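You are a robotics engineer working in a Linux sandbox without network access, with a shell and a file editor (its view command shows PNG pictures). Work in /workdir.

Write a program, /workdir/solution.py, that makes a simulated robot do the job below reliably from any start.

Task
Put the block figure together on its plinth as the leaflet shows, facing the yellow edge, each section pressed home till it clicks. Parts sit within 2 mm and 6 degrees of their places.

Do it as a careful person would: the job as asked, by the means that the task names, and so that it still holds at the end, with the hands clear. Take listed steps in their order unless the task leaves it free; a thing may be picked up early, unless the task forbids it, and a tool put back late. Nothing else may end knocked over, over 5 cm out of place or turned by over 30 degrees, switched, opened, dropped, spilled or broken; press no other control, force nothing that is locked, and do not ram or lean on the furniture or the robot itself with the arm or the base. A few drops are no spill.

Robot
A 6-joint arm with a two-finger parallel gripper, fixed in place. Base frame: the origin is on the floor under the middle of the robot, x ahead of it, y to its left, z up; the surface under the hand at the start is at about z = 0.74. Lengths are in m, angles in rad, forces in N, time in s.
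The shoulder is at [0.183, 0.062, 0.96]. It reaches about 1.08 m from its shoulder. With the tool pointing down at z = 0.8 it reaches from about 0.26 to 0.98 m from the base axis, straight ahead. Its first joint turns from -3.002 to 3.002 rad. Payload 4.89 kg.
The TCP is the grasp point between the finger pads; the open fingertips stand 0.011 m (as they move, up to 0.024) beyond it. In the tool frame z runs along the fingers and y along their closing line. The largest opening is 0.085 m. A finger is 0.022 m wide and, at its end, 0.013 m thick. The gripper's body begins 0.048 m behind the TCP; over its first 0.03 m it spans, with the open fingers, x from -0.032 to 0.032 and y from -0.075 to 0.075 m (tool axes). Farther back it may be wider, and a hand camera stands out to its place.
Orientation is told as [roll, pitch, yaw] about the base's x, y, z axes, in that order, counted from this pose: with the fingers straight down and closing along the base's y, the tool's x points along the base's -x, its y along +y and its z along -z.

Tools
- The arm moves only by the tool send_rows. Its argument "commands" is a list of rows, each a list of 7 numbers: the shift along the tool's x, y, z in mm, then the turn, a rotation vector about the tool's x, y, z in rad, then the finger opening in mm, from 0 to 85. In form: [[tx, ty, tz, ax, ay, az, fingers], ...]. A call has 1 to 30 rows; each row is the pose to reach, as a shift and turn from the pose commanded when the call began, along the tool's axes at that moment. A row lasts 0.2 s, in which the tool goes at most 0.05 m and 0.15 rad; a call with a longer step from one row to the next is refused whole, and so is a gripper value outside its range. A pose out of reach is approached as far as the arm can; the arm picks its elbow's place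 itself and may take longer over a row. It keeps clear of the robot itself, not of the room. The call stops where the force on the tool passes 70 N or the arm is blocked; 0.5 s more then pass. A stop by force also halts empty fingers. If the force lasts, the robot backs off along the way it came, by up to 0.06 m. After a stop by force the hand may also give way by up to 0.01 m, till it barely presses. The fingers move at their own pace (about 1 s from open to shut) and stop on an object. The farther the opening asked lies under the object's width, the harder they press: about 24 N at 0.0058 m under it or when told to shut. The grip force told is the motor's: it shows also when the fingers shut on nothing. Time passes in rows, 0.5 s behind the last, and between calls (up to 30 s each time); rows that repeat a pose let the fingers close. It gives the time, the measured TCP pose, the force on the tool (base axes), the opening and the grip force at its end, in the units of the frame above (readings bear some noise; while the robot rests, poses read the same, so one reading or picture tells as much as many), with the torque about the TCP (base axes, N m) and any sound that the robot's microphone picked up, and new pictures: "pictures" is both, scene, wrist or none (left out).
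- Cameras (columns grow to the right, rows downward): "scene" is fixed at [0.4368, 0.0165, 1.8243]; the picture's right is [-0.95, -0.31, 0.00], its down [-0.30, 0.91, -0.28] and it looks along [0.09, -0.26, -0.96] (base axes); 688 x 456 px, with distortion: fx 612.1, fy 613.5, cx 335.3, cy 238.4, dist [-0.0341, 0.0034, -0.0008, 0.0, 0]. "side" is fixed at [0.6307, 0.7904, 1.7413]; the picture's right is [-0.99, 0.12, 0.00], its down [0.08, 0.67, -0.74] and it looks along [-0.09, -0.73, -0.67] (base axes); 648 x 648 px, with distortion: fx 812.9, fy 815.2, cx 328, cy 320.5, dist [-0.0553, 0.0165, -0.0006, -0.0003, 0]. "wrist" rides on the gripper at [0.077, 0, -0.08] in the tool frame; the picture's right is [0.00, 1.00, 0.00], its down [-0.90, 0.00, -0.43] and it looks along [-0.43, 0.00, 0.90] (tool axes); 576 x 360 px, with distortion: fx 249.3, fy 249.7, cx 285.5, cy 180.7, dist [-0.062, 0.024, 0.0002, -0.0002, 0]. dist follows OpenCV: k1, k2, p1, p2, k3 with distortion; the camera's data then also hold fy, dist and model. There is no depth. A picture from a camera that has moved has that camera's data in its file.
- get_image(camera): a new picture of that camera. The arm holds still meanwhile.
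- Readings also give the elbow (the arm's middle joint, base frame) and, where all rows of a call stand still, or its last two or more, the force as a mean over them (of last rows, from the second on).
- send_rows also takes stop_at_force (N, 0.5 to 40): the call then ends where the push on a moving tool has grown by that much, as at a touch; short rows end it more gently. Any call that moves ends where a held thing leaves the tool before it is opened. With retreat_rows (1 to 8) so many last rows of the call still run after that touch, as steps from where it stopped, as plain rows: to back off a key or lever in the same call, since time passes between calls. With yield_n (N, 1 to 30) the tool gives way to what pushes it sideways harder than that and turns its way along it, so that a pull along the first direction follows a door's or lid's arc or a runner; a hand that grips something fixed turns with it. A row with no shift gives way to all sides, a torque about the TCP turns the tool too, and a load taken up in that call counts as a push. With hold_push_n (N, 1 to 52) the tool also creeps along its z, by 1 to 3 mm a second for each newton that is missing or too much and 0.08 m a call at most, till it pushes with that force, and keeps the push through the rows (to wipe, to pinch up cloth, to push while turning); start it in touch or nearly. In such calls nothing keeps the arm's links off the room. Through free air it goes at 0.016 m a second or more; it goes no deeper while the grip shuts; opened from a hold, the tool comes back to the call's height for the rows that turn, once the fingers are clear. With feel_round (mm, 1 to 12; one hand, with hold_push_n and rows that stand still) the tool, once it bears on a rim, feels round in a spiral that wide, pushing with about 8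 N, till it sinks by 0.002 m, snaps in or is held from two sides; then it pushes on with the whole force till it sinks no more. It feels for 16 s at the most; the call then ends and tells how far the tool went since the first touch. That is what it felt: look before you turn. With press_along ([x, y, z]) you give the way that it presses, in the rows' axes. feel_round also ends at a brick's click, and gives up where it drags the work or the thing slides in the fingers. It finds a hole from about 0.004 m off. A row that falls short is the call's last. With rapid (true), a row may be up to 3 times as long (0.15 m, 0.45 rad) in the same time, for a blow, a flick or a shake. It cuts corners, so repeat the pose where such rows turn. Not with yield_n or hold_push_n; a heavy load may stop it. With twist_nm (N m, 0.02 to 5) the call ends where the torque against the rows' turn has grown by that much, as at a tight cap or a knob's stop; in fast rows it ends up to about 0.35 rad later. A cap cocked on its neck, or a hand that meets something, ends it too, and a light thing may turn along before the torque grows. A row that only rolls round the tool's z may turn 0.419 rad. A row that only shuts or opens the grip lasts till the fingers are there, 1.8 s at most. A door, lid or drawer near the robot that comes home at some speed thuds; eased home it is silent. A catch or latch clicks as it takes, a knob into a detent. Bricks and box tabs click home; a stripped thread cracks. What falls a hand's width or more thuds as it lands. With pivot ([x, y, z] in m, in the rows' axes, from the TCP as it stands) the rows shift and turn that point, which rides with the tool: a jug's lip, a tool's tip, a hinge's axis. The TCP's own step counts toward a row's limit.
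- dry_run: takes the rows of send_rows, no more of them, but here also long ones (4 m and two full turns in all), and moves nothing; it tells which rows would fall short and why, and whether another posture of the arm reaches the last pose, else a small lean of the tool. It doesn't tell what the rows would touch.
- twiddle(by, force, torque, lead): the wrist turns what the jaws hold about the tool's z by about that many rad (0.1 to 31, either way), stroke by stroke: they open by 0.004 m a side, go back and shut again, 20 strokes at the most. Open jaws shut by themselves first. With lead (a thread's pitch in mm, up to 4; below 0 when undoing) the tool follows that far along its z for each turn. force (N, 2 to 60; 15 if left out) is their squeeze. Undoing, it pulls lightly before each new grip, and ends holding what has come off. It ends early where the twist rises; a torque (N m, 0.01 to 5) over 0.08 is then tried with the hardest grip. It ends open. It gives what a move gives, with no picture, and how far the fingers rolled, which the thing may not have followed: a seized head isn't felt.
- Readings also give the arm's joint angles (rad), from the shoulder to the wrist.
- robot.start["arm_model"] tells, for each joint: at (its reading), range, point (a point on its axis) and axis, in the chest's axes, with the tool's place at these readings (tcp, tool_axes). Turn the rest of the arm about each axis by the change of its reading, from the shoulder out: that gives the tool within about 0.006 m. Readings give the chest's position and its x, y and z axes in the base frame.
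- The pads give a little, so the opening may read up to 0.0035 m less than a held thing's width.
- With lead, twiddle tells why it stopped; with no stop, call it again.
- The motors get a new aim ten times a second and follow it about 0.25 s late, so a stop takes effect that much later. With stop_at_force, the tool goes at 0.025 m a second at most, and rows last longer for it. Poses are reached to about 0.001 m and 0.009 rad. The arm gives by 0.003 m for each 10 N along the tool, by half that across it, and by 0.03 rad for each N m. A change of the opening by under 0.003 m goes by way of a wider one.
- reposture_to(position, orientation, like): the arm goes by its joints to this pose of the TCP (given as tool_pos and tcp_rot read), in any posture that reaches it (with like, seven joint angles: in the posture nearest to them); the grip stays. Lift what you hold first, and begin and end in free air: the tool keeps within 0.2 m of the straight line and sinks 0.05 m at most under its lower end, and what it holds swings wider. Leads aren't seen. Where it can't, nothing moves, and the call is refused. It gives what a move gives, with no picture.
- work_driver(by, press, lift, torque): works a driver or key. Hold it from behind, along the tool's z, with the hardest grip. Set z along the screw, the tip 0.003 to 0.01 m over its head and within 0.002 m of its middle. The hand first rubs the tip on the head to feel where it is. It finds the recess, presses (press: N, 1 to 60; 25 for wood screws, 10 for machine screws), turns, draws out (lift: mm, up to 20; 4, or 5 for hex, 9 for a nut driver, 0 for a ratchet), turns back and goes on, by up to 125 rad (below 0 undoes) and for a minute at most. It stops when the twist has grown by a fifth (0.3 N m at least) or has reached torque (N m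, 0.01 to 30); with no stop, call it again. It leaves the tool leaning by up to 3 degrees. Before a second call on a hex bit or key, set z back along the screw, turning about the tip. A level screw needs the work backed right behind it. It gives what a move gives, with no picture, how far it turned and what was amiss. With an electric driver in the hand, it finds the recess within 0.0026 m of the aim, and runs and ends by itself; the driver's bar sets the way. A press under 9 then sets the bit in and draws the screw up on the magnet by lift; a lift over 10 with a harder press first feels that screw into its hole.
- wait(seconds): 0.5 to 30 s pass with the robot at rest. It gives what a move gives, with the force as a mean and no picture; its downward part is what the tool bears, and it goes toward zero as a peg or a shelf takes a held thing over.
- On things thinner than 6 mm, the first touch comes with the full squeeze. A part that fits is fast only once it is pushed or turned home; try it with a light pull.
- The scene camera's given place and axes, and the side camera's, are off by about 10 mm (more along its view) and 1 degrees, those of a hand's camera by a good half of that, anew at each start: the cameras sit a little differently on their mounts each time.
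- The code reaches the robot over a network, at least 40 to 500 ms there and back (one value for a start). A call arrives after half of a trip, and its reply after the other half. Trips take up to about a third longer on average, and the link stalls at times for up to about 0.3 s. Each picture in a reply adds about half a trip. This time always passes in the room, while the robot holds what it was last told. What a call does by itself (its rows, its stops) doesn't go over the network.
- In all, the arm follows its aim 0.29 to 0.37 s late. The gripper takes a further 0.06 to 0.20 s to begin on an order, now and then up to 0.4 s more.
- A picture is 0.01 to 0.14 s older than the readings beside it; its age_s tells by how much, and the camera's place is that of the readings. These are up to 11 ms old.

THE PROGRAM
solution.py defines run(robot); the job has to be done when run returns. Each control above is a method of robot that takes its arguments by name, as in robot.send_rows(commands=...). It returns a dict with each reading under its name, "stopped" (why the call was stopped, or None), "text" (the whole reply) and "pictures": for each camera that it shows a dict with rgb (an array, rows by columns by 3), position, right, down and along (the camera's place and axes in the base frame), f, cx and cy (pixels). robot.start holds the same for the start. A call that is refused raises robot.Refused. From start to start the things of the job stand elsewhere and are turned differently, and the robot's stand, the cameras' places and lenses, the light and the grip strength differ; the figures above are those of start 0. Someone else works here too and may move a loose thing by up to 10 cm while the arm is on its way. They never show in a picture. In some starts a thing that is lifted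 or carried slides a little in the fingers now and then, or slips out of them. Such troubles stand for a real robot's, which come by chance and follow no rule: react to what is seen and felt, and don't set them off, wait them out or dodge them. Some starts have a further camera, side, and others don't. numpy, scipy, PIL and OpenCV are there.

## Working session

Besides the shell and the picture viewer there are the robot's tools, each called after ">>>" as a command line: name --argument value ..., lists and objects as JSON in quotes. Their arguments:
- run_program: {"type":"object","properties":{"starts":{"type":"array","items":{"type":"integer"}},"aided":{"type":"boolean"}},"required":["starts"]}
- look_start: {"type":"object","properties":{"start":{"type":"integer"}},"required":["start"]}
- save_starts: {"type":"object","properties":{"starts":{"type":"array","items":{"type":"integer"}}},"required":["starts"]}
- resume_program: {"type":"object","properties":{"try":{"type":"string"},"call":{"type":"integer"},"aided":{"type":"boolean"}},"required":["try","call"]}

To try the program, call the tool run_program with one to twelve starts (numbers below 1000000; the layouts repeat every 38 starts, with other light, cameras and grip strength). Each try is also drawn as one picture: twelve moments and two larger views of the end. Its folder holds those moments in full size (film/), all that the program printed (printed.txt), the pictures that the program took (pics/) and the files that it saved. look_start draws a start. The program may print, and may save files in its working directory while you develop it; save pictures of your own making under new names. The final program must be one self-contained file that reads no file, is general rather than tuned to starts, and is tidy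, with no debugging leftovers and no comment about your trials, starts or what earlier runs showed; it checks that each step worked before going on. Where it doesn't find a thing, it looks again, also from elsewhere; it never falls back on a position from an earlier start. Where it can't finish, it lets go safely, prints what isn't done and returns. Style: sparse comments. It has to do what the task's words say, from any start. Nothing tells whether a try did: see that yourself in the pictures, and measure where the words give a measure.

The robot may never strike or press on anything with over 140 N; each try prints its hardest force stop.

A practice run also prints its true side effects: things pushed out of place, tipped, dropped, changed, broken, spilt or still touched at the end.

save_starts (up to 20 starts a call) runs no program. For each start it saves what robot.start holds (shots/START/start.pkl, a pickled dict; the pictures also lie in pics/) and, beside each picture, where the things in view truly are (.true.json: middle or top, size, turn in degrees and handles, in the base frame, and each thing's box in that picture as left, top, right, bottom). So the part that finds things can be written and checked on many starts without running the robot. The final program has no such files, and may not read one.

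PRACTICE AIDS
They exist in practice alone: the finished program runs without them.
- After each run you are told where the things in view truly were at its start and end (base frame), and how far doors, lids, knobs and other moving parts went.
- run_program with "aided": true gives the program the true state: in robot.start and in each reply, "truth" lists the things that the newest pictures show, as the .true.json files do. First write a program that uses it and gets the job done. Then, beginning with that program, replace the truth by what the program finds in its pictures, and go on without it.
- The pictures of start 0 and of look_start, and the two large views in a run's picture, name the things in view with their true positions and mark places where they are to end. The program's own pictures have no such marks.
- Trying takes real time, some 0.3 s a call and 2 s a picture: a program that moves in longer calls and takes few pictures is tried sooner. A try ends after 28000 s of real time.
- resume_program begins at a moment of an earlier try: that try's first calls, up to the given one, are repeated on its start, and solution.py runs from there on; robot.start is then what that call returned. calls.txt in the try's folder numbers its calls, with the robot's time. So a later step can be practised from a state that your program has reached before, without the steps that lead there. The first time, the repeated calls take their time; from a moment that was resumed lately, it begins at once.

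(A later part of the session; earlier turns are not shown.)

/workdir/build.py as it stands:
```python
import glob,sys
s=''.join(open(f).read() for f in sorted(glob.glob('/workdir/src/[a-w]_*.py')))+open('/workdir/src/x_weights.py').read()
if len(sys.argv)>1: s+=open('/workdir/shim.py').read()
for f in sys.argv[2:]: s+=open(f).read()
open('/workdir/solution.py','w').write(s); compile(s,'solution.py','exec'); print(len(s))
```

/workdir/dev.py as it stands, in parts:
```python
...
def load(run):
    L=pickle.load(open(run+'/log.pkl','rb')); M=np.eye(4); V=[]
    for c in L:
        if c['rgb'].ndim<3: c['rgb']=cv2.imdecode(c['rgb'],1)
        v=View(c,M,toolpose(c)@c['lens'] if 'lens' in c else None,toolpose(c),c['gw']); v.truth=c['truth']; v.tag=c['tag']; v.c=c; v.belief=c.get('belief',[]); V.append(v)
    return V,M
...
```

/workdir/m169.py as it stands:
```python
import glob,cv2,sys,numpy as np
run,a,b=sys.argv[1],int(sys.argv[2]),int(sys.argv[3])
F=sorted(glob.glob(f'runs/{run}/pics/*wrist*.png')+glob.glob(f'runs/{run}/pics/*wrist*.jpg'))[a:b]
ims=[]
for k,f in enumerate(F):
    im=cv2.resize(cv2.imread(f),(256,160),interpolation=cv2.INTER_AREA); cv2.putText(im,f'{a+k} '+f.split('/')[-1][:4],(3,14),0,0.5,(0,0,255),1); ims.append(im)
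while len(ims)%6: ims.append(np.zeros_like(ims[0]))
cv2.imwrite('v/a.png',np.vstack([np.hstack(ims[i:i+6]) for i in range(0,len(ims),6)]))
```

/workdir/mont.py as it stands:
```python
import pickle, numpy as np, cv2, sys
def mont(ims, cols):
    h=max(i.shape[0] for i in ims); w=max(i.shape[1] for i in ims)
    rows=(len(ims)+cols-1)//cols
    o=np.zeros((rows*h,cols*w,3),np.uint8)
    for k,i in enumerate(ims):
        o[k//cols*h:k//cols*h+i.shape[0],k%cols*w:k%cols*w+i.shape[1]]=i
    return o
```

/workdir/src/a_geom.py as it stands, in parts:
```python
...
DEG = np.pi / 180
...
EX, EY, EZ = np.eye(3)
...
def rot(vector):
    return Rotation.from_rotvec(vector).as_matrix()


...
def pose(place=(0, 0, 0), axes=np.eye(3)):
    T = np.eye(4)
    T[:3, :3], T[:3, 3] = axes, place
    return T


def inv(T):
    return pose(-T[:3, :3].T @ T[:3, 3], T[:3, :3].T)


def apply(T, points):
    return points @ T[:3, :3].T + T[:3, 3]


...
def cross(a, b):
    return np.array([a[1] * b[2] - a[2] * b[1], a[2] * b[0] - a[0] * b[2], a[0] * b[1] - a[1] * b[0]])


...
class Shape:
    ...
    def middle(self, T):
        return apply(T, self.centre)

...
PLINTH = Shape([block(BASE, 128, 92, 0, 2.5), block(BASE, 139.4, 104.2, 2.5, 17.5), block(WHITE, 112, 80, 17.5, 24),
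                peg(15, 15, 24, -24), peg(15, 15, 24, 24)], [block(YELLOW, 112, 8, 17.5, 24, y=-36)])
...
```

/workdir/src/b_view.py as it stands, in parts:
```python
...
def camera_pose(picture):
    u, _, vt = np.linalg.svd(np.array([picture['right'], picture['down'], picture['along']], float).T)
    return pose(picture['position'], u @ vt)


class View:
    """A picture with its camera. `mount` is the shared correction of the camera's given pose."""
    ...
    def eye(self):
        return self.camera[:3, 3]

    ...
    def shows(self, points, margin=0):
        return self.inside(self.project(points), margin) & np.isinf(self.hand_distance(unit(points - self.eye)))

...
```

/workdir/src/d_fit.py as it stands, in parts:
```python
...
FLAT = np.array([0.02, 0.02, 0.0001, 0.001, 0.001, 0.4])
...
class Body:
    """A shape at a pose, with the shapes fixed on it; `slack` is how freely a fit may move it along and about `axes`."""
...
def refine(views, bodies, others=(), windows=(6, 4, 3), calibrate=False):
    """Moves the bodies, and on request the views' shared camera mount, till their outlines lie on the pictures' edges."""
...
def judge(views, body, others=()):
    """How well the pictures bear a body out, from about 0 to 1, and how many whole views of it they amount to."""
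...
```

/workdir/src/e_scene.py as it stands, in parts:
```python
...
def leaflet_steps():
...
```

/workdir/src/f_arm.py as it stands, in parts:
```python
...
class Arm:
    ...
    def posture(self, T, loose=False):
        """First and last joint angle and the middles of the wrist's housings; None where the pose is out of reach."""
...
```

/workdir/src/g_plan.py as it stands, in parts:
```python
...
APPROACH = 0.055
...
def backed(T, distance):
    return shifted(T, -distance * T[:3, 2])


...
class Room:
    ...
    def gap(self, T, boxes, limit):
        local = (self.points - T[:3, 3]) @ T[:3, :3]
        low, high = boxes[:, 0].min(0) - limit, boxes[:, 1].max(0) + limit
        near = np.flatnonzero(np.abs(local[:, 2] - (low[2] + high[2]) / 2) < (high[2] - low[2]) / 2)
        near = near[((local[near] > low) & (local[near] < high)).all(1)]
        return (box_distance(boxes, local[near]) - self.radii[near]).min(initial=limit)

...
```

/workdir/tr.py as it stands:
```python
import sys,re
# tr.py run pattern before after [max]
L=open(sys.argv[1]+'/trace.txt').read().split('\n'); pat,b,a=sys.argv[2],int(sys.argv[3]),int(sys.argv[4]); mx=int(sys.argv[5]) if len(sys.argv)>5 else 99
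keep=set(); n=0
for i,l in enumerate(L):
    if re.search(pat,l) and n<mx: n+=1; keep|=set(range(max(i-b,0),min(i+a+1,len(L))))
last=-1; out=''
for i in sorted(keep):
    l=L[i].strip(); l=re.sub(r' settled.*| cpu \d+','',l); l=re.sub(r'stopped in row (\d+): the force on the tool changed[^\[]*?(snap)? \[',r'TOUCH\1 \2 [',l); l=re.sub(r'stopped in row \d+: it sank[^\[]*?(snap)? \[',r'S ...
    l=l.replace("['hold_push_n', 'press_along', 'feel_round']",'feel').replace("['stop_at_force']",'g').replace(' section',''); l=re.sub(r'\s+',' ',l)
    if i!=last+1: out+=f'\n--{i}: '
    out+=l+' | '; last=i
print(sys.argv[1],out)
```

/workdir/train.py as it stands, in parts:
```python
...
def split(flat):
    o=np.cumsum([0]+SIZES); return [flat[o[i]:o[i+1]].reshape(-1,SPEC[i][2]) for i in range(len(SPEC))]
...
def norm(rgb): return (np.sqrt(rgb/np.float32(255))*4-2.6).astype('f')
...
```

```bash
cd /workdir && export OPENBLAS_NUM_THREADS=1; cat > t7.py <<'E'
from dev import *
import types
run=sys.argv[1]; s=int(run.split('start')[1])
st=pickle.load(open(f'shots/{s%38}/start.pkl','rb'))
a=Arm(types.SimpleNamespace(start=st)); 
lens=inv(a.tool)@camera_pose(st['pictures']['wrist'])
x,y,yaw=map(float,sys.argv[2:5]); F=pose([x,y,.748],rot(EZ*yaw*DEG))
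parts=[p for s in leaflet_steps() for p in s][:int(sys.argv[5])]
P=np.concatenate([apply(F@p.goal,p.shape.skin) for p in parts]); tree=cKDTree(P)
def links(T):
    sw,roll,h=a.posture(T,True); side=np.array([-np.sin(sw),np.cos(sw),0]); end=h[3]-a.base
    flat=end-side*(end@side); d=np.linalg.norm(flat); u=flat/d; up=np.cross(u,side)
    c=(a.upper**2-a.fore**2+d*d)/2/d; el=u*c+up*np.sqrt(max(a.upper**2-c*c,0))+side*(end@side)
    return el+a.base,h[3],side
print(links(a.tool)[0],st['elbow'])
for f in sorted(glob.glob(f'runs/{run}/pics/*wrist.json')):
    n=int(f.split('/')[-1][:3])
    if not int(sys.argv[6])<=n<=int(sys.argv[7]): continue
    T=camera_pose(json.load(open(f)))@inv(lens); out=[]
    for TT in (T,backed(T,-APPROACH)):
        if a.posture(TT,True) is None: out.append('--'); continue
        e,w,side=links(TT); out.append((round(tree.query(np.linspace(e,w,30))[0].min()*1000),round(tree.query(a.posture(TT,True)[2])[0].min()*1000),e.round(2).tolist(),w.round(2).tolist()))
    print(n,*out)
E
python3 t7.py 022_start175 0.706 -0.282 138 7 227 317
```

```text
[0.04083174 0.02163381 1.3840019 ] [0.0407, 0.0256, 1.3831]
227 (324, 292, [0.24, -0.12, 1.33], [0.55, -0.32, 1.21]) (276, 237, [0.26, -0.13, 1.31], [0.55, -0.32, 1.15])
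229 (142, 154, [0.46, -0.09, 1.08], [0.83, -0.18, 1.0]) --
231 (127, 121, [0.42, -0.2, 1.08], [0.75, -0.4, 1.01]) --
233 (141, 152, [0.46, -0.09, 1.09], [0.83, -0.18, 1.0]) (96, 133, [0.47, -0.1, 1.0], [0.85, -0.21, 0.95])
236 (141, 152, [0.46, -0.09, 1.08], [0.83, -0.18, 0.99]) --
238 (127, 121, [0.41, -0.2, 1.08], [0.75, -0.4, 1.01]) --
240 (96, 104, [0.45, -0.1, 1.09], [0.8, -0.2, 0.94]) (64, 102, [0.47, -0.11, 1.01], [0.83, -0.22, 0.9])
250 (142, 153, [0.46, -0.09, 1.08], [0.83, -0.18, 1.0]) --
252 (109, 127, [0.46, -0.11, 1.05], [0.83, -0.22, 0.98]) --
255 (81, 84, [0.44, -0.11, 1.1], [0.79, -0.21, 0.94]) (50, 80, [0.46, -0.12, 1.03], [0.81, -0.24, 0.9])
265 (109, 128, [0.46, -0.11, 1.05], [0.83, -0.22, 0.98]) --
267 (108, 126, [0.46, -0.11, 1.05], [0.83, -0.22, 0.98]) --
269 (81, 85, [0.45, -0.11, 1.1], [0.79, -0.21, 0.94]) (50, 82, [0.46, -0.12, 1.03], [0.81, -0.24, 0.9])
278 (108, 126, [0.46, -0.11, 1.05], [0.83, -0.22, 0.98]) --
280 (108, 127, [0.46, -0.11, 1.05], [0.83, -0.22, 0.98]) --
283 (80, 84, [0.44, -0.11, 1.1], [0.79, -0.21, 0.94]) (49, 81, [0.46, -0.12, 1.03], [0.81, -0.24, 0.9])
293 (109, 127, [0.46, -0.11, 1.05], [0.83, -0.22, 0.98]) --
295 (109, 126, [0.46, -0.11, 1.05], [0.83, -0.22, 0.98]) --
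297 (80, 83, [0.45, -0.11, 1.1], [0.79, -0.21, 0.94]) (49, 81, [0.46, -0.12, 1.03], [0.81, -0.24, 0.9])
304 (109, 128, [0.46, -0.11, 1.05], [0.83, -0.22, 0.98]) --
307 (109, 96, [0.41, -0.19, 1.1], [0.74, -0.38, 0.99]) (64, 75, [0.43, -0.19, 1.03], [0.77, -0.38, 0.95])
313 (65, 77, [0.43, -0.19, 1.03], [0.77, -0.38, 0.95]) --
317 (308, 286, [0.19, -0.07, 1.36], [0.45, -0.24, 1.12]) (260, 231, [0.23, -0.1, 1.34], [0.47, -0.26, 1.07])
```

```bash
cd /workdir && cat shim.py | head -70; python3 build.py dev
```

```text
# ---- development only
import pickle, time, traceback
_LOG=[]; _F=open('trace.txt','w'); _T0=time.process_time(); _depth=[0]; _truth=[None]
_NAMES={'left ear':'figure ear','right ear':'figure ear','white hand':'white figure hand','red hand':'red figure hand'}
def _p(*a): print('  '*_depth[0]+' '.join(str(x) for x in a),file=_F,flush=True)
def _err(name,shape,T):
    if _truth[0] is None or T is None: return ''
    c=[x for x in _truth[0] if x['name']==_NAMES.get(name,name)]
    if not c: return 'no truth'
    m=shape.middle(T)
    if shape is PLINTH: m=m-T[:3,1]*.0005
    x=min(c,key=lambda x:np.linalg.norm(x['centre']-m))
    yaw=min((wrap(np.arctan2((T@S)[1,0],(T@S)[0,0])-x['yaw']*DEG)/DEG for S in shape.twins),key=abs)
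    d=(m-x['centre'])/MM
    return f"{'!!' if np.linalg.norm(d)>3 or (abs(yaw)>5 and x['tilt']<45) or abs(lean(T)/DEG-x['tilt'])>5 else ''}err {d.round(1)} yaw {yaw:.1f} tilt {lean(T)/DEG:.1f}/{x['tilt']}"
class _Proxy:
    def __init__(s,r): s._r=r; s.start=r.start; s.Refused=r.Refused; s.b=None; _truth[0]=r.start.get('truth')
    def __getattr__(s,n): return getattr(s._r,n)
    def send_rows(s,**k):
        r=s._r.send_rows(**k); o={a:b for a,b in k.items() if a!='commands' and b}
        if 'stop_at_force' in o or 'hold_push_n' in o or r['stopped'] or r.get('heard'):
            _p('rows',len(k['commands']),list(o),'t',r['t'],str(r['stopped'])[:70],r.get('heard',''),r['ft_force'],'w',r['gripper_width'],r.get('the tool went since the first touch',''))
        if r['t']>_CAP: raise KeyboardInterrupt('cap')
        b=s.b
        if k.get('pictures'): _truth[0]=r.get('truth')
        if k.get('pictures')=='wrist':
            c=dict(r['pictures']['wrist']); st=r; tool=pose(r['tool_pos'],Rotation.from_euler('xyz',r['tcp_rot']).as_matrix()@TOOL_DOWN)
            c['rgb']=cv2.imencode('.png',c['rgb'])[1]
            c.update(tag=sys._getframe(5).f_code.co_name,tool_pos=st['tool_pos'],tcp_rot=st['tcp_rot'],gw=st['gripper_width'],truth=r.get('truth'),mount=b.mount.copy(),lens=b.lens,held=b.held and b.held.name,grasp=b.grasp,
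                     belief=[(p.name,tool@b.grasp if p is b.held else p.pose) for p in b.scene.loose]+[('figure plinth',b.scene.figure.pose)],done=len(b.scene.figure.riders),mat=b.scene.mat.pose,leaflet=b.scene.leaflet.pose)
            _LOG.append(c); _p('pic',len(_LOG)-1,'settled',((np.array(r['tool_pos'])-b.arm.state['tool_pos'])/MM).round(1))
        return r
_CAP=2200
def _wrap(cls,name,after=None):
    f=getattr(cls,name)
    def g(self,*a,**k):
        head=[getattr(x,'name','') for x in a[:1]]
        if cls is Builder: _p('>',name,*head,'t',self.arm.state['t'],'cpu',round(time.process_time()-_T0))
        _depth[0]+=1
        try:
            r=f(self,*a,**k)
            if after: after(self,r,*a,**k)
            return r
        except Trouble as e: _p('TROUBLE',e); raise
        finally: _depth[0]-=1
    setattr(cls,name,g)
def _explored(b,r):
    _p('mount',(b.mount[:3,3]/MM).round(1),(rotvec(b.mount)/DEG).round(2),'cloth',len(b.scene.cloth))
    for p in b.scene.loose: _p(p.name,p.pose is not None,_err(p.name,p.shape,p.pose))
def _hold(b,r,part,install,*ig):
    if r[0] is None: return _p('NO HOLD')
    T=part.pose@r[0].pose; _p('hold',(r[0].pose[:3,3]/MM).round(0),r[0].pose[:3,2].round(2),'cam',r[0].pose[:3,0].round(1),'w',round(r[0].width/MM),'open',round(r[1]/MM),'slant',round(slant(T)/DEG),'cost',round(r[0].cost,2))
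_wrap(Builder,'explore',_explored); _wrap(Builder,'choose_hold',_hold)
_wrap(Builder,'gauge',lambda b,r:_p('grasp',(b.grasp[:3,3]/MM).round(1),_err(b.held.name,b.held.shape,b.arm.tool@b.grasp)))
_wrap(Builder,'track_figure',lambda b,r,v,*a:_p(r,_err('figure plinth',PLINTH,b.scene.figure.pose)))
_travel=Builder.travel
def _tr(b,goal,*a):
    r=_travel(b,goal,*a)
    if not r: _p('NO WAY',goal[:3,3].round(3))
    return r
Builder.travel=_tr
for _n in 'add find_figure sight_figure pick install confirm set_down recover make_room search find_in inspect survey withdraw let_go'.split(): _wrap(Builder,_n)
_wrap(Scene,'seek',lambda s,r,body,*a,**k:_p('seek',getattr(body,'name','figure'),np.round(r,2),'flat' if body.slack is FLAT else 'free',_err(getattr(body,'name','figure plinth'),body.shape,body.pose)))
_wrap(Arm,'align',lambda a,r,goal:_p('align',((a.tool[:3,3]-goal[:3,3])/MM).round(1),round(angle_between(goal,a.tool),3),'t',a.state['t']))
_judge=judge
def judge(views,body,others=()):
    r=_judge(views,body,others)
    if sys._getframe(1).f_code.co_name!='seek': _p('judge',np.round(r,2))
237625
```

>>> resume_program --try "022_start175" --call 0 --aided true

```text
refused: call: 1 to 474 in that try
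```

>>> run_program --starts '[175,170]' --aided true

```text
start 175: the program ran to its end; ended at 935 s after 387 calls; force stops 0; side effects: none; picture: runs/023_start175/film.png
truly, at the start (base frame, m): figure plinth middle [0.706, -0.282, 0.765], turned 138.0 degrees; white-booted leg middle [0.845, -0.114, 0.771], turned 177.0 degrees; red-booted leg middle [0.476, -0.436, 0.771], turned -105.0 degrees; hip section middle [0.631, -0.51, 0.762], turned 129.0 degrees; belly section middle [0.962, -0.152, 0.762], turned -139.0 degrees; chest section middle [0.858, -0.425, 0.765], turned -93.0 degrees; neck section middle [0.491, -0.557, 0.76], turned -137.0 degrees; snout section middle [0.685, -0.641, 0.762], turned 132.0 degrees; brow section middle [1.081, -0.238, 0.765], turned -158.0 degrees; little crown middle [1.016, -0.094, 0.752], turned -106.0 degrees; figure ear middle [0.815, -0.251, 0.76], turned 159.0 degrees; figure ear middle [0.664, -0.448, 0.76], turned 138.0 degrees; white-sleeved arm middle [0.584, -0.34, 0.774], turned 175.0 degrees; red-sleeved arm middle [0.88, -0.212, 0.774], turned 109.0 degrees; white figure hand middle [0.891, -0.293, 0.763], turned 82.0 degrees; red figure hand middle [0.52, -0.597, 0.76], turned -9.0 degrees
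truly, at the end (base frame, m): figure plinth middle [0.706, -0.282, 0.765], turned 139.0 degrees; white-booted leg middle [0.729, -0.292, 0.795], turned 138.0 degrees; red-booted leg middle [0.693, -0.26, 0.795], turned 139.0 degrees; hip section middle [0.706, -0.281, 0.822], turned 139.0 degrees; belly section middle [0.706, -0.281, 0.84], turned 139.0 degrees; chest section middle [0.706, -0.281, 0.861], turned 139.0 degrees; neck section middle [0.706, -0.281, 0.882], turned -42.0 degrees; snout section middle [0.709, -0.278, 0.9], turned 138.0 degrees; brow section middle [0.706, -0.281, 0.921], turned 139.0 degrees; little crown middle [0.706, -0.281, 0.941], turned -132.0 degrees; figure ear middle [0.733, -0.305, 0.941], turned -131.0 degrees; figure ear middle [0.679, -0.257, 0.941], turned 48.0 degrees; white-sleeved arm middle [0.757, -0.326, 0.894], turned 137.0 degrees; red-sleeved arm middle [0.655, -0.236, 0.894], turned 138.0 degrees; white figure hand middle [0.76, -0.329, 0.926], turned 138.0 degrees; red figure hand middle [0.652, -0.234, 0.925], turned -41.0 degrees
Trying again with the hip section: the fingers did not get the hip section.
Trying again with the hip section: the hip section is not where it was.
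Trying again with the brow section: the fingers did not get the brow section.
The figure is complete.
t 935.1 cpu 138 pics 106

start 170: the program ran to its end; ended at 915 s after 436 calls; force stops 0; side effects: none; picture: runs/023_start170/film.png
truly, at the start (base frame, m): figure plinth middle [0.576, -0.269, 0.765], turned -52.0 degrees; white-booted leg middle [0.979, -0.082, 0.763], turned 151.0 degrees; red-booted leg middle [0.397, -0.376, 0.771], turned -162.0 degrees; hip section middle [0.448, -0.519, 0.762], turned -2.0 degrees; belly section middle [0.863, -0.112, 0.762], turned 145.0 degrees; chest section middle [0.721, -0.396, 0.765], turned -141.0 degrees; neck section middle [0.52, -0.621, 0.762], turned 73.0 degrees; snout section middle [0.6, -0.493, 0.762], turned -15.0 degrees; brow section middle [0.81, -0.167, 0.765], turned 126.0 degrees; little crown middle [0.902, -0.281, 0.76], turned -7.0 degrees; figure ear middle [0.78, 0.019, 0.752], turned 77.0 degrees; figure ear middle [0.43, -0.306, 0.752], turned -64.0 degrees; white-sleeved arm middle [0.499, -0.349, 0.774], turned -133.0 degrees; red-sleeved arm middle [0.727, -0.291, 0.774], turned 46.0 degrees; white figure hand middle [0.973, -0.173, 0.759], turned -86.0 degrees; red figure hand middle [0.363, -0.435, 0.763], turned 177.0 degrees
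truly, at the end (base frame, m): figure plinth middle [0.576, -0.269, 0.765], turned -52.0 degrees; white-booted leg middle [0.555, -0.255, 0.795], turned -52.0 degrees; red-booted leg middle [0.584, -0.293, 0.795], turned -52.0 degrees; hip section middle [0.576, -0.269, 0.822], turned -52.0 degrees; belly section middle [0.576, -0.269, 0.84], turned 128.0 degrees; chest section middle [0.576, -0.269, 0.861], turned -52.0 degrees; neck section middle [0.576, -0.269, 0.882], turned 127.0 degrees; snout section middle [0.573, -0.272, 0.9], turned -52.0 degrees; brow section middle [0.576, -0.27, 0.921], turned -52.0 degrees; little crown middle [0.576, -0.27, 0.941], turned -52.0 degrees; figure ear middle [0.598, -0.298, 0.941], turned -52.0 degrees; figure ear middle [0.554, -0.241, 0.941], turned 37.0 degrees; white-sleeved arm middle [0.535, -0.216, 0.894], turned -52.0 degrees; red-sleeved arm middle [0.617, -0.323, 0.894], turned -52.0 degrees; white figure hand middle [0.532, -0.212, 0.926], turned -52.0 degrees; red figure hand middle [0.62, -0.327, 0.926], turned 128.0 degrees
Trying again with the red-sleeved arm: the carry was cut short.
The figure is complete.
t 914.8 cpu 151 pics 117
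```

```bash
cd /workdir && ls -d runs/02* | tr '\n' ' '; cmp solution.py good_021.py; python3 tr.py 023_start175 'did not get the brow' 32 30 2>/dev/null | cut -c1-190 | head -90; python3 m169.py 022_start170 10 64
```

```text
runs/021_start160 runs/021_start161 runs/021_start162 runs/021_start163 runs/021_start164 runs/021_start165 runs/021_start166 runs/021_start167 runs/021_start168 runs/021_start169 runs/022_start170 runs/022_start171 runs/022_start172 runs/022_start173 runs/022_start174 runs/022_start175 runs/022_start176 runs/022_start177 runs/022_start178 runs/022_start179 runs/023_start170 runs/023_start175 cmp: EOF on ‘good_021.py’ after byte 232074, line 2862
```

View /workdir/runs/022_start170/film.png

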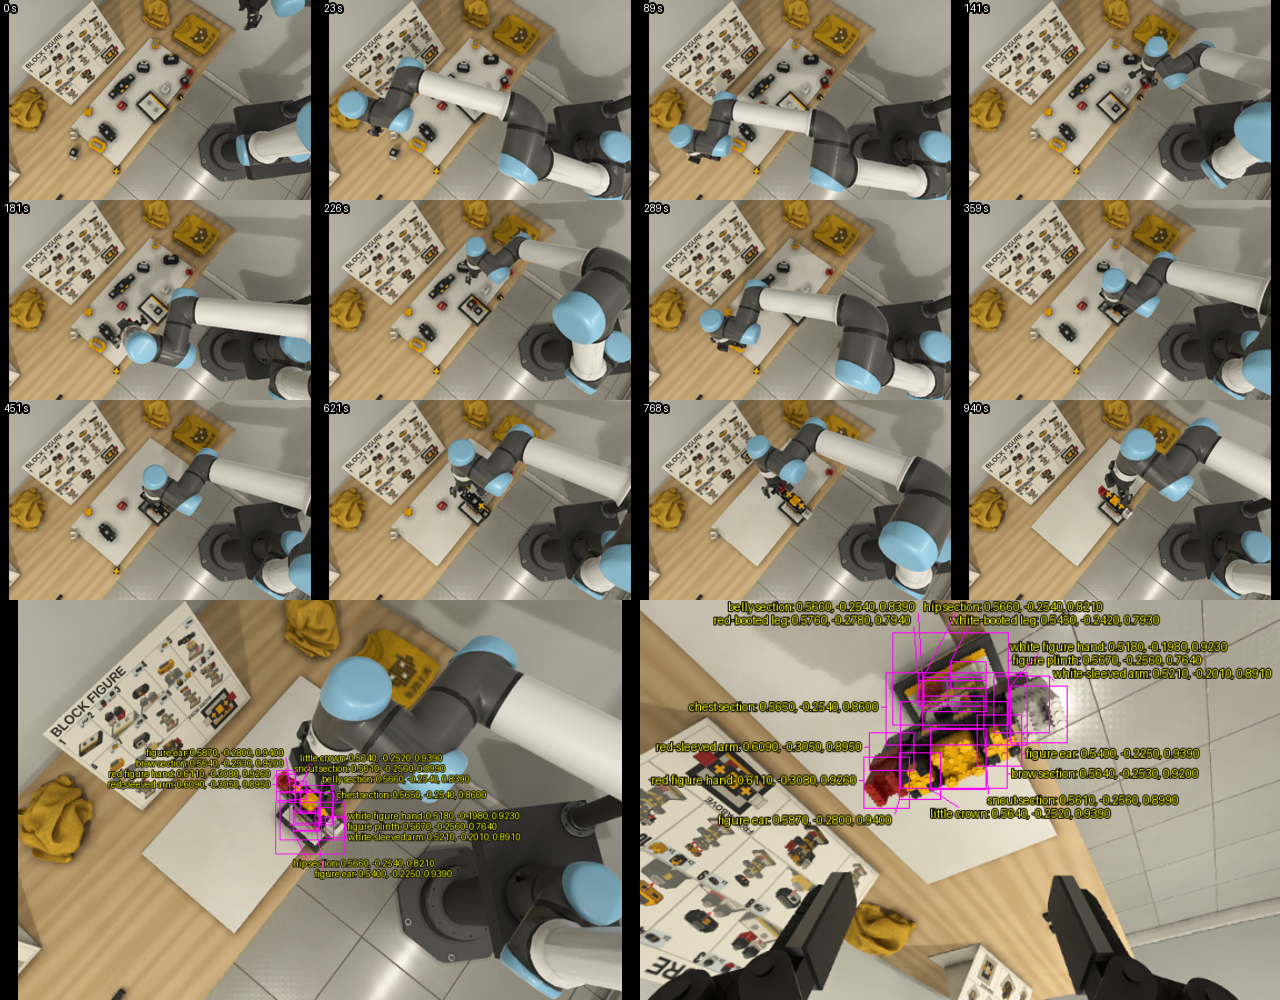

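```bash
cd /workdir && export OPENBLAS_NUM_THREADS=1 MALLOC_TRIM_THRESHOLD_=1000000000 MALLOC_MMAP_THRESHOLD_=33554432 MALLOC_TOP_PAD_=67108864; cat > t8.py <<'E'
# track the plinth through the saved pictures of a clean run
from dev import *
import types
run=sys.argv[1]; s=int(run.split('start')[1])
st=pickle.load(open(f'shots/{s%38}/start.pkl','rb')); a=Arm(types.SimpleNamespace(start=st)); lens=inv(a.tool)@camera_pose(st['pictures']['wrist'])
A,B=[pose([float(x),float(y),.748],rot(EZ*float(w)*DEG)) for x,y,w in (sys.argv[2:5],sys.argv[5:8])]
M=np.eye(4); V=[]
for f in sorted(glob.glob(f'runs/{run}/pics/*wrist.json'))[1:]:
    c=json.load(open(f)); c['rgb']=cv2.imread(f[:-4]+'png')[...,::-1].copy()
    v=View(c,M,None,camera_pose(c)@inv(lens),0.06); v.n=int(f.split('/')[-1][:3]); V.append(v)
b=Body(PLINTH,A,FLAT*[.05,.05,1,1,1,.05]); refine(V[:11],[b],windows=(14,10,6,4,3),calibrate=True)
for v in V[11:]:
    if not v.shows(PLINTH.middle(A)[None],10)[0]: continue
    out=[]
    for T in (A,B):
        b=Body(PLINTH,T,FLAT*[1,1,30,10,10,1]); refine([v],[b],windows=(6,4,3)); out.append((judge([v],b)[0],b.pose))
    q,T=max(out,key=lambda o:o[0]); print(f'{v.n}:({q:.2f} {PLINTH.gap(T,A)[0]*1000:.0f}/{PLINTH.gap(T,B)[0]*1000:.0f})',end=' '); v.__dict__.pop('evidence',None)
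print()
E
python3 t8.py 022_start170 0.576 -0.269 -52 0.567 -0.256 -49; python3 t8.py 022_start175 0.706 -0.282 138 0.689 -0.286 149;  python3 t8.py 021_start162 0.576 -0.334 -50 0.571 -0.333 -49; cat tr.py
```

```text
49:(0.45 1/16) 58:(0.62 1/16) 61:(0.63 1/16) 75:(0.44 16/2) 77:(0.41 16/3) 80:(0.55 16/1) 82:(0.56 20/4) 85:(0.49 19/5) 87:(0.39 16/2) 97:(0.38 17/2) 114:(0.47 15/2) 116:(0.38 15/1) 134:(0.05 16/3) 144:(0.16 16/2) 159:(0.08 18/3) 168:(0.27 17/3) 172:(0.32 18/3) 182:(-0.31 17/4) 192:(-0.08 17/2) 207:(-0.09 17/3) 215:(-0.01 18/2) 229:(-0.10 17/2) 239:(-0.11 18/2) 254:(-0.10 17/2) 263:(-0.09 18/2) 285:(0.09 19/3) 294:(-0.03 17/2) 296:(0.43 17/4) 298:(0.38 17/3) 306:(0.37 19/4) 308:(0.32 16/1) 327:(-0.35 17/2) 335:(-0.25 17/2) 350:(-0.10 18/3) 358:(-0.10 18/2) 360:(0.45 17/2) 362:(0.28 16/1) 366:(0.31 18/3) 368:(0.10 13/3) 374:(-0.02 18/5) 377:(-0.50 22/9) 387:(-0.46 17/1) 389:(0.18 19/3) 393:(0.24 16/3) 398:(0.48 19/5) 402:(-0.53 17/2) 411:(-0.42 14/3) 432:(0.32 16/0) 436:(0.36 16/4) 441:(0.39 18/4) 450:(0.33 20/5) 459:(0.51 19/4) 473:(-0.52 16/8) 481:(-0.50 14/2) 483:(0.10 18/3) 485:(0.15 18/2) 
33:(0.66 4/19) 48:(0.58 1/17) 59:(0.59 2/16) 78:(0.06 2/16) 85:(0.30 3/16) 104:(0.39 2/16) 119:(0.04 4/16) 125:(0.26 3/16) 138:(0.05 4/16) 148:(0.24 3/15) 164:(-0.41 4/16) 166:(-0.31 4/16) 169:(-0.41 3/17) 177:(-0.05 3/16) 195:(-0.09 3/15) 204:(0.00 4/15) 218:(-0.12 4/16) 227:(-0.11 4/15) 317:(-0.10 18/2) 319:(-0.00 18/2) 322:(-0.07 19/2) 324:(0.18 21/4) 326:(0.33 18/3) 328:(0.15 21/4) 332:(0.29 18/2) 334:(-0.02 21/4) 343:(0.18 21/4) 345:(0.03 20/3) 347:(0.23 21/3) 350:(0.20 20/3) 352:(0.24 19/3) 364:(-0.47 19/2) 372:(-0.32 20/3) 387:(0.02 20/2) 396:(-0.00 20/3) 410:(-0.10 20/3) 418:(-0.04 20/3) 420:(0.33 20/3) 438:(-0.54 20/4) 440:(0.11 18/2) 442:(-0.53 20/3) 450:(-0.51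 15/6) 455:(0.55 20/4) 465:(-0.06 20/3) 474:(0.15 21/4) 481:(0.50 21/5) 488:(-0.49 19/7) 496:(-0.49 17/1) 503:(0.52 14/8) 512:(-0.02 20/3) 520:(0.10 19/2) 522:(-0.01 20/3) 525:(0.05 20/3) 
46:(0.65 1/6) 57:(0.59 1/6) 59:(0.36 1/6) 62:(0.57 2/4) 65:(0.39 2/4) 76:(0.34 2/7) 83:(0.38 2/7) 98:(0.06 2/7) 109:(0.27 4/2) 124:(0.08 4/2) 132:(0.24 4/2) 137:(0.34 4/2) 147:(-0.39 4/2) 149:(-0.31 5/3) 151:(-0.37 5/2) 160:(-0.09 5/2) 177:(-0.12 4/2) 184:(0.03 5/2) 199:(-0.16 5/3) 207:(-0.12 5/2) 229:(-0.19 5/2) 238:(-0.19 5/2) 253:(-0.03 5/2) 262:(-0.02 6/2) 276:(-0.40 6/1) 284:(-0.30 6/2) 296:(-0.15 5/2) 304:(-0.11 6/1) 322:(0.22 7/3) 331:(0.41 5/2) 348:(0.44 19/21) 356:(0.34 7/5) 359:(0.32 3/4) 369:(-0.48 4/7) 378:(0.23 5/3) 387:(-0.53 5/1) 389:(0.01 3/3) 391:(-0.53 3/5) 400:(-0.46 5/0) 402:(0.00 6/2) 417:(0.25 6/3) 427:(0.43 5/2) 429:(0.58 8/8) 441:(-0.44 3/2) 450:(-0.47 6/1) 452:(0.05 6/3) 454:(0.07 7/2) 
import sys,re
# tr.py run pattern before after [max]
L=open(sys.argv[1]+'/trace.txt').read().split('\n'); pat,b,a=sys.argv[2],int(sys.argv[3]),int(sys.argv[4]); mx=int(sys.argv[5]) if len(sys.argv)>5 else 99
keep=set(); n=0
for i,l in enumerate(L):
    if re.search(pat,l) and n<mx: n+=1; keep|=set(range(max(i-b,0),min(i+a+1,len(L))))
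last=-1; out=''
for i in sorted(keep):
    l=L[i].strip(); l=re.sub(r' settled.*| cpu \d+','',l); l=re.sub(r'stopped in row (\d+): the force on the tool changed[^\[]*?(snap)? \[',r'TOUCH\1 \2 [',l); l=re.sub(r'stopped in row \d+: it sank[^\[]*?(snap)? \[',r'SANK \1 [',l)
    l=l.replace("['hold_push_n', 'press_along', 'feel_round']",'feel').replace("['stop_at_force']",'g').replace(' section',''); l=re.sub(r'\s+',' ',l)
    if i!=last+1: out+=f'\n--{i}: '
    out+=l+' | '; last=i
print(sys.argv[1],out)
```

```bash
cd /workdir && python3 - <<'E'
import glob,cv2,numpy as np,json
F=[f for f in sorted(glob.glob('runs/022_start170/pics/*wrist.png')) if 49<=int(f.split('/')[-1][:3])<=97]
ims=[]
for f in F:
    im=cv2.resize(cv2.imread(f),(400,250),interpolation=cv2.INTER_AREA); cv2.putText(im,f.split('/')[-1][:3],(3,18),0,0.7,(0,0,255),2); ims.append(im)
    print(f[-13:-10],json.load(open(f[:-3]+'json'))['position'],end='; ')
while len(ims)%4: ims.append(np.zeros_like(ims[0]))
cv2.imwrite('v/a.png',np.vstack([np.hstack(ims[i:i+4]) for i in range(0,len(ims),4)]))
E
sed -n '58,98p' runs/022_start170/calls.txt | awk '{printf "%s:%s ", $1,$2}'; python3 tr.py runs/023_start175 'did not get the brow' 22 30 | cut -c1-3500
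```

```text
049 [0.5151, -0.2771, 0.9305]; 058 [0.5317, -0.275, 0.9555]; 061 [0.3414, -0.31, 0.9026]; 064 [0.4732, -0.3591, 0.9193]; 071 [0.4738, -0.3573, 0.8633]; 075 [0.5466, -0.2327, 0.9144]; 077 [0.5897, -0.1958, 0.9126]; 080 [0.5063, -0.2654, 0.9133]; 082 [0.4236, -0.1089, 1.0457]; 085 [0.6246, -0.0548, 1.0479]; 087 [0.5349, -0.2167, 0.9324]; 097 [0.5301, -0.2093, 0.9576]; 58:153.7 59:160.5 60:161.4 61:164.5 62:165.5 63:169.1 64:170.0 65:176.1 66:177.0 67:181.0 68:181.9 69:187.2 70:188.2 71:189.8 72:191.2 73:192.4 74:193.3 75:195.2 76:197.4 77:198.9 78:200.5 79:201.4 80:204.7 81:205.6 82:209.1 83:210.0 84:212.0 85:212.9 86:213.9 87:217.2 88:219.4 89:220.3 90:222.6 91:225.5 92:227.9 93:228.8 94:231.5 95:232.4 96:235.8 97:236.7 98:240.6 runs/023_start175 
--370: > choose_hold brow t 484.2 | NO HOLD | > make_room brow t 484.2 | > pick brow t 484.2 | > inspect brow t 484.2 | pic 57 | seek brow [0.73 0.08] free err [-1.2 1.5 1.1] yaw 0.2 tilt 0.9/0 | pic 58 | seek brow [0.75 0.05] flat err [ 0.2 -0. -0.2] yaw 0.4 tilt 0.0/0 | pic 59 | seek brow [0.76 0.06] flat err [ 0.2 -0.1 -0.2] yaw 0.5 tilt 0.0/0 | > choose_hold brow t 503.0 | hold [18. -7. 50.] [-0.29 0.64 -0.71] cam [ 0.3 -0.6 -0.7] w 47 open 61 slant 45 cost 5.83 | pic 60 | judge [0.78 0.81] | judge [0.78 0.81] | rows 1 g t 511.1 None [0.7, -0.4, -0.7] w 0.0622 | rows 1 g t 512.3 None [0.0, 0.6, 0.7] w 0.0622 | rows 1 g t 513.6 None [0.2, 0.0, -0.4] w 0.0622 | align [-0.4 -0.3 -0.1] 0.008 t 513.6 | rows 13 g t 517.2 None [-0.1, 0.2, -0.1] w 0.0622 | > let_go t 519.6 | TROUBLE the fingers did not get the brow | TROUBLE the fingers did not get the brow | > recover t 524.3 | > pick brow t 524.3 | > inspect brow t 524.3 | pic 61 | agreement -0.33 ['brow'] | seek brow [0.72 0.08] flat err [ 0.2 0.1 -0.2] yaw 0.5 tilt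 0.0/0 | > choose_hold brow t 527.4 | hold [36. 0. 27.] [-0.5 0. -0.87] cam [ 0.9 0. -0.5] w 48 open 57 slant 30 cost 3.21 | pic 62 | judge [0.78 0.64] | judge [0.78 0.64] | rows 1 g t 534.6 None [0.5, -0.3, 0.0] w 0.057 | rows 1 g t 535.8 None [-0.2, 0.4, 0.1] w 0.057 | align [-0.1 0. 0.2] 0.004 t 535.8 | rows 13 g t 539.5 None [-0.1, 0.0, 0.4] w 0.057 | pic 63 | rows 6 g t 545.1 None [-0.5, 0.0, -0.4] w 0.0478 | > install brow t 545.1 | > sight_figure t 545.1 | > gauge t 554.4 | pic 64 | imprint 1015 moved [0. 0. 0.] 0.0 like 0.88 | grasp [-17.7 -0. 41.7] err [ 0.2 -0. -0.5] yaw -0.7 tilt 0.3/0 | > track_figure t 555.6 | judge [0.63 0.25] | True err [0.2 0.8 0.1] yaw -0.6 tilt 0.2/0 | rows 2 g t 558.6 None [-0.5, 0.7, -1.0] w 0.0478 | rows 2 g t 560.0 None [-0.4, 0.0, -0.4] w 0.0478 | rows 1 g t 561.3 None [-0.5, -0.2, -0.2] w 0.0478 | rows 1 g t 562.5 None [0.0, -0.6, -0.6] w 0.0478 | 
```

View /workdir/v/a.png

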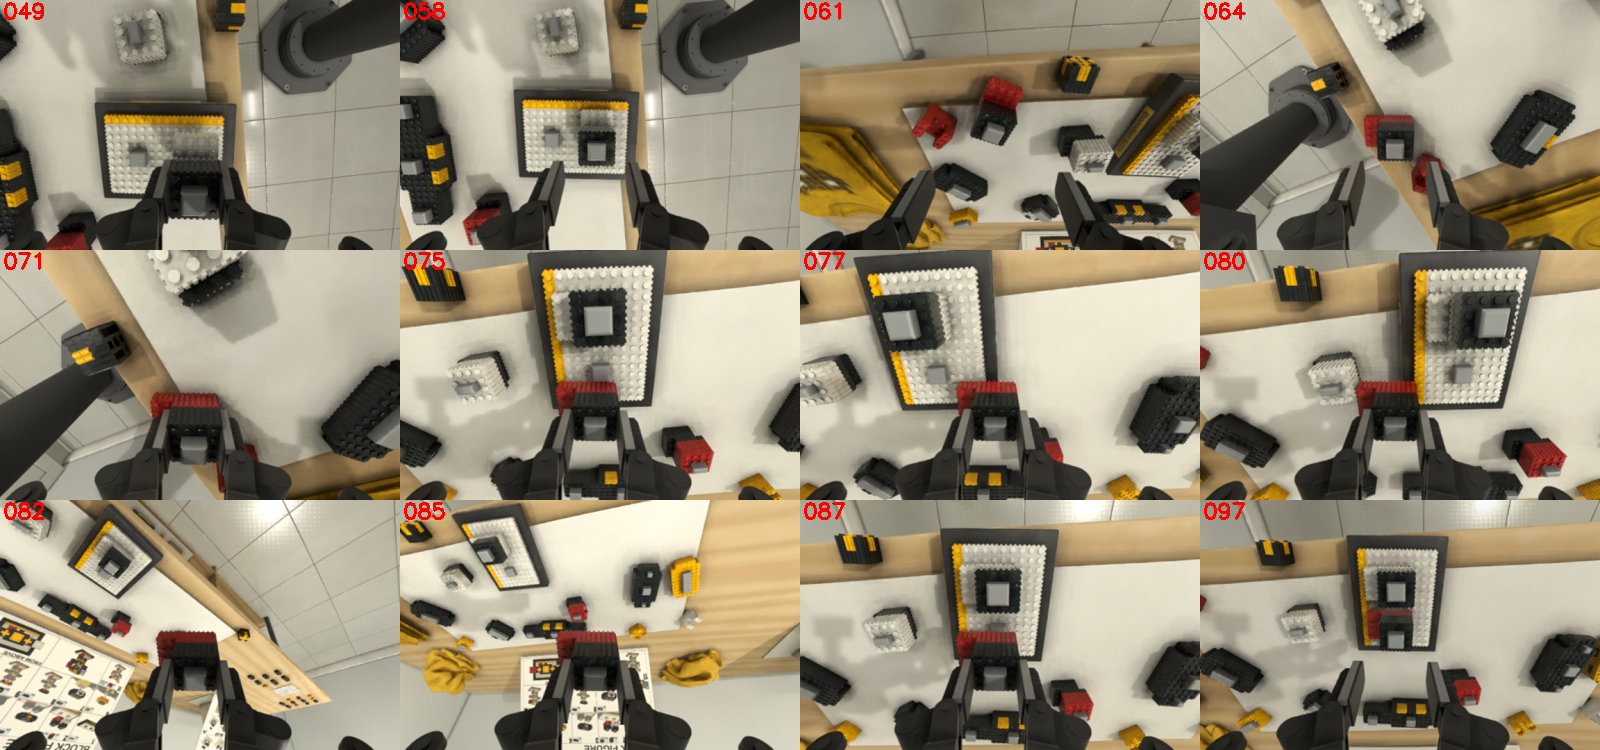

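```bash
cd /workdir && cat > probe.py <<'E'
def run(robot):
    s = robot.start
    print(s['t'], s['tool_pos'], s['tcp_rot'], s['gripper_width'], s['ft_force'], s.get('stopped'), s['text'][:300])
E
cp probe.py solution.py; sed -n '50,60p' runs/022_start170/calls.txt | awk '{printf "%s:%s ", $1,$2}'
```

```text
50:141.1 51:142.1 52:143.4 53:144.3 54:145.3 55:148.6 56:150.4 57:151.3 58:153.7 59:160.5 60:161.4 
```

>>> resume_program --try "022_start170" --call 58 --aided true

```text
start 170: the program ran to its end; ended at 153 s after 0 calls; force stops 0; side effects: fig leg red is still touched; picture: runs/024_start170/film.png
truly, at the start (base frame, m): figure plinth middle [0.576, -0.269, 0.765], turned -52.0 degrees; white-booted leg middle [0.979, -0.082, 0.763], turned 151.0 degrees; red-booted leg middle [0.397, -0.376, 0.771], turned -162.0 degrees; hip section middle [0.448, -0.519, 0.762], turned -2.0 degrees; belly section middle [0.863, -0.112, 0.762], turned 145.0 degrees; chest section middle [0.721, -0.396, 0.765], turned -141.0 degrees; neck section middle [0.52, -0.621, 0.762], turned 73.0 degrees; snout section middle [0.6, -0.493, 0.762], turned -15.0 degrees; brow section middle [0.81, -0.167, 0.765], turned 126.0 degrees; little crown middle [0.902, -0.281, 0.76], turned -7.0 degrees; figure ear middle [0.78, 0.019, 0.752], turned 77.0 degrees; figure ear middle [0.43, -0.306, 0.752], turned -64.0 degrees; white-sleeved arm middle [0.499, -0.349, 0.774], turned -133.0 degrees; red-sleeved arm middle [0.727, -0.291, 0.774], turned 46.0 degrees; white figure hand middle [0.973, -0.173, 0.759], turned -86.0 degrees; red figure hand middle [0.363, -0.435, 0.763], turned 177.0 degrees
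truly, at the end (base frame, m): figure plinth middle [0.576, -0.269, 0.765], turned -52.0 degrees; white-booted leg middle [0.555, -0.255, 0.795], turned -52.0 degrees; red-booted leg middle [0.397, -0.376, 0.797], turned -162.0 degrees; hip section middle [0.448, -0.519, 0.762], turned -2.0 degrees; belly section middle [0.863, -0.112, 0.762], turned 145.0 degrees; chest section middle [0.721, -0.396, 0.765], turned -141.0 degrees; neck section middle [0.52, -0.621, 0.762], turned 73.0 degrees; snout section middle [0.6, -0.493, 0.762], turned -15.0 degrees; brow section middle [0.81, -0.167, 0.765], turned 126.0 degrees; little crown middle [0.902, -0.281, 0.76], turned -7.0 degrees; figure ear middle [0.78, 0.019, 0.752], turned 77.0 degrees; figure ear middle [0.43, -0.306, 0.752], turned -64.0 degrees; white-sleeved arm middle [0.499, -0.349, 0.774], turned -133.0 degrees; red-sleeved arm middle [0.727, -0.291, 0.774], turned 46.0 degrees; white figure hand middle [0.973, -0.173, 0.759], turned -86.0 degrees; red figure hand middle [0.363, -0.435, 0.763], turned 177.0 degrees
152.6 [0.3996, -0.3831, 0.8098] [0.002, 0.0, -2.821] 0.0317 [-0.1, 0.0, -0.1] None t: 152.6
tool_pos: [0.3996, -0.3831, 0.8098]
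tcp_rot: [0.002, 0.0, -2.821]
ft_force: [-0.1, 0.0, -0.1]
moment: [0.01, -0.01, -0.01]
gripper_width: 0.0317
finger_force: 39.8
joint angles: [-1.11, 0.358, 0.0, 2.11, 2.47, 1.571, 1.71]
elbow: [0.1342, -0.1285, 1.3585]
joints allow a turn about the tool'
```

>>> resume_program --try "022_start170" --call 59 --aided true

```text
start 170: the program ran to its end; ended at 160 s after 0 calls; force stops 0; side effects: fig leg red is still touched; picture: runs/025_start170/film.png
truly, at the start (base frame, m): figure plinth middle [0.576, -0.269, 0.765], turned -52.0 degrees; white-booted leg middle [0.979, -0.082, 0.763], turned 151.0 degrees; red-booted leg middle [0.397, -0.376, 0.771], turned -162.0 degrees; hip section middle [0.448, -0.519, 0.762], turned -2.0 degrees; belly section middle [0.863, -0.112, 0.762], turned 145.0 degrees; chest section middle [0.721, -0.396, 0.765], turned -141.0 degrees; neck section middle [0.52, -0.621, 0.762], turned 73.0 degrees; snout section middle [0.6, -0.493, 0.762], turned -15.0 degrees; brow section middle [0.81, -0.167, 0.765], turned 126.0 degrees; little crown middle [0.902, -0.281, 0.76], turned -7.0 degrees; figure ear middle [0.78, 0.019, 0.752], turned 77.0 degrees; figure ear middle [0.43, -0.306, 0.752], turned -64.0 degrees; white-sleeved arm middle [0.499, -0.349, 0.774], turned -133.0 degrees; red-sleeved arm middle [0.727, -0.291, 0.774], turned 46.0 degrees; white figure hand middle [0.973, -0.173, 0.759], turned -86.0 degrees; red figure hand middle [0.363, -0.435, 0.763], turned 177.0 degrees
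truly, at the end (base frame, m): figure plinth middle [0.576, -0.269, 0.765], turned -52.0 degrees; white-booted leg middle [0.555, -0.255, 0.795], turned -52.0 degrees; red-booted leg middle [0.587, -0.299, 0.806], turned -52.0 degrees; hip section middle [0.448, -0.519, 0.762], turned -2.0 degrees; belly section middle [0.863, -0.112, 0.762], turned 145.0 degrees; chest section middle [0.721, -0.396, 0.765], turned -141.0 degrees; neck section middle [0.52, -0.621, 0.762], turned 73.0 degrees; snout section middle [0.6, -0.493, 0.762], turned -15.0 degrees; brow section middle [0.81, -0.167, 0.765], turned 126.0 degrees; little crown middle [0.902, -0.281, 0.76], turned -7.0 degrees; figure ear middle [0.78, 0.019, 0.752], turned 77.0 degrees; figure ear middle [0.43, -0.306, 0.752], turned -64.0 degrees; white-sleeved arm middle [0.499, -0.349, 0.774], turned -133.0 degrees; red-sleeved arm middle [0.727, -0.291, 0.774], turned 46.0 degrees; white figure hand middle [0.973, -0.173, 0.759], turned -86.0 degrees; red figure hand middle [0.363, -0.435, 0.763], turned 177.0 degrees
159.4 [0.5933, -0.2937, 0.8335] [0.002, 0.002, -0.909] 0.0317 [-0.1, 0.0, -0.3] None t: 159.4
tool_pos: [0.5933, -0.2937, 0.8335]
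tcp_rot: [0.002, 0.002, -0.909]
ft_force: [-0.1, 0.0, -0.3]
moment: [0.01, -0.01, -0.01]
gripper_width: 0.0317
finger_force: 39.8
joint angles: [-0.726, 0.49, 0.0, 1.803, 2.292, 1.569, 0.183]
elbow: [0.2152, -0.1265, 1.3355]
joints allow a turn about the
```

```bash
cd /workdir && cp good_021.py solution.py
```

```text
(no output)
```

```bash
cd /workdir && ls runs/025_start170/pics runs/025_start170/film; for n in 058 061 064 071 075 077 080; do cat runs/022_start170/pics/${n}_wrist.json | cut -c1-60; echo; done; cat runs/025_start170/pics/*wrist.json | cut -c1-60; cp probe.py solution.py
```

```text
runs/025_start170/film:
00_150s.png
01_150s.png
02_150s.png
03_160s.png
04_160s.png
05_160s.png
06_160s.png
07_160s.png
08_160s.png
09_160s.png
10_160s.png
11_160s.png
{"position": [0.5317, -0.275, 0.9555], "right": [-0.619, 0.7

{"position": [0.3414, -0.31, 0.9026], "right": [0.756, 0.654

{"position": [0.4732, -0.3591, 0.9193], "right": [0.3171, -0

{"position": [0.4738, -0.3573, 0.8633], "right": [0.3171, -0

{"position": [0.5466, -0.2327, 0.9144], "right": [0.7867, 0.

{"position": [0.5897, -0.1958, 0.9126], "right": [0.7925, 0.

{"position": [0.5063, -0.2654, 0.9133], "right": [0.787, 0.6
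ls: cannot access 'runs/025_start170/pics': No such file or directory
cat: 'runs/025_start170/pics/*wrist.json': No such file or directory
```

>>> resume_program --try "022_start170" --call 62 --aided true

```text
start 170: the program ran to its end; ended at 164 s after 0 calls; force stops 0; side effects: fig leg red is still touched; picture: runs/026_start170/film.png
truly, at the start (base frame, m): figure plinth middle [0.576, -0.269, 0.765], turned -52.0 degrees; white-booted leg middle [0.979, -0.082, 0.763], turned 151.0 degrees; red-booted leg middle [0.397, -0.376, 0.771], turned -162.0 degrees; hip section middle [0.448, -0.519, 0.762], turned -2.0 degrees; belly section middle [0.863, -0.112, 0.762], turned 145.0 degrees; chest section middle [0.721, -0.396, 0.765], turned -141.0 degrees; neck section middle [0.52, -0.621, 0.762], turned 73.0 degrees; snout section middle [0.6, -0.493, 0.762], turned -15.0 degrees; brow section middle [0.81, -0.167, 0.765], turned 126.0 degrees; little crown middle [0.902, -0.281, 0.76], turned -7.0 degrees; figure ear middle [0.78, 0.019, 0.752], turned 77.0 degrees; figure ear middle [0.43, -0.306, 0.752], turned -64.0 degrees; white-sleeved arm middle [0.499, -0.349, 0.774], turned -133.0 degrees; red-sleeved arm middle [0.727, -0.291, 0.774], turned 46.0 degrees; white figure hand middle [0.973, -0.173, 0.759], turned -86.0 degrees; red figure hand middle [0.363, -0.435, 0.763], turned 177.0 degrees
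truly, at the end (base frame, m): figure plinth middle [0.576, -0.269, 0.765], turned -52.0 degrees; white-booted leg middle [0.555, -0.255, 0.795], turned -52.0 degrees; red-booted leg middle [0.63, -0.264, 0.806], turned -52.0 degrees; hip section middle [0.448, -0.519, 0.762], turned -2.0 degrees; belly section middle [0.863, -0.112, 0.762], turned 145.0 degrees; chest section middle [0.721, -0.396, 0.765], turned -141.0 degrees; neck section middle [0.52, -0.621, 0.762], turned 73.0 degrees; snout section middle [0.6, -0.493, 0.762], turned -15.0 degrees; brow section middle [0.81, -0.167, 0.765], turned 126.0 degrees; little crown middle [0.902, -0.281, 0.76], turned -7.0 degrees; figure ear middle [0.78, 0.019, 0.752], turned 77.0 degrees; figure ear middle [0.43, -0.306, 0.752], turned -64.0 degrees; white-sleeved arm middle [0.499, -0.349, 0.774], turned -133.0 degrees; red-sleeved arm middle [0.727, -0.291, 0.774], turned 46.0 degrees; white figure hand middle [0.973, -0.173, 0.759], turned -86.0 degrees; red figure hand middle [0.363, -0.435, 0.763], turned 177.0 degrees
164.3 [0.6358, -0.2581, 0.8331] [0.002, 0.002, -0.909] 0.0321 [-0.1, 0.0, -0.3] None t: 164.3
tool_pos: [0.6358, -0.2581, 0.8331]
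tcp_rot: [0.002, 0.002, -0.909]
ft_force: [-0.1, 0.0, -0.3]
mean force: [0.09, -0.08, -0.33]
moment: [-0.03, 0.0, 0.02]
gripper_width: 0.0321
finger_force: 39.9
joint angles: [-0.635, 0.532, 0.0, 1.733, 2.264, 1.569, 0.272]
elbow: [0.2367, -0.1225, 1.3246
```

```bash
cd /workdir && cp good_021.py solution.py
```

```text
(no output)
```

```bash
cd /workdir && python3 - <<'E'
import cv2,numpy as np
a=cv2.imread('runs/022_start170/pics/077_wrist.png'); f=cv2.imread('runs/026_start170/film.png'); print(f.shape)
b=cv2.resize(f[600:1000,640:1280],(576,360),interpolation=cv2.INTER_AREA)
cv2.imwrite('v/a.png',np.hstack([a,b]))
E
sed -n '58,64p' runs/022_start170/calls.txt; ls runs/026_start170
```

```text
(1000, 1280, 3)
58 153.7 s send_rows
59 160.5 s send_rows
60 161.4 s send_rows
61 164.5 s send_rows
62 165.5 s send_rows
63 169.1 s send_rows
64 170.0 s send_rows
calls.txt
film
film.png
pics
printed.txt
solution.py
```

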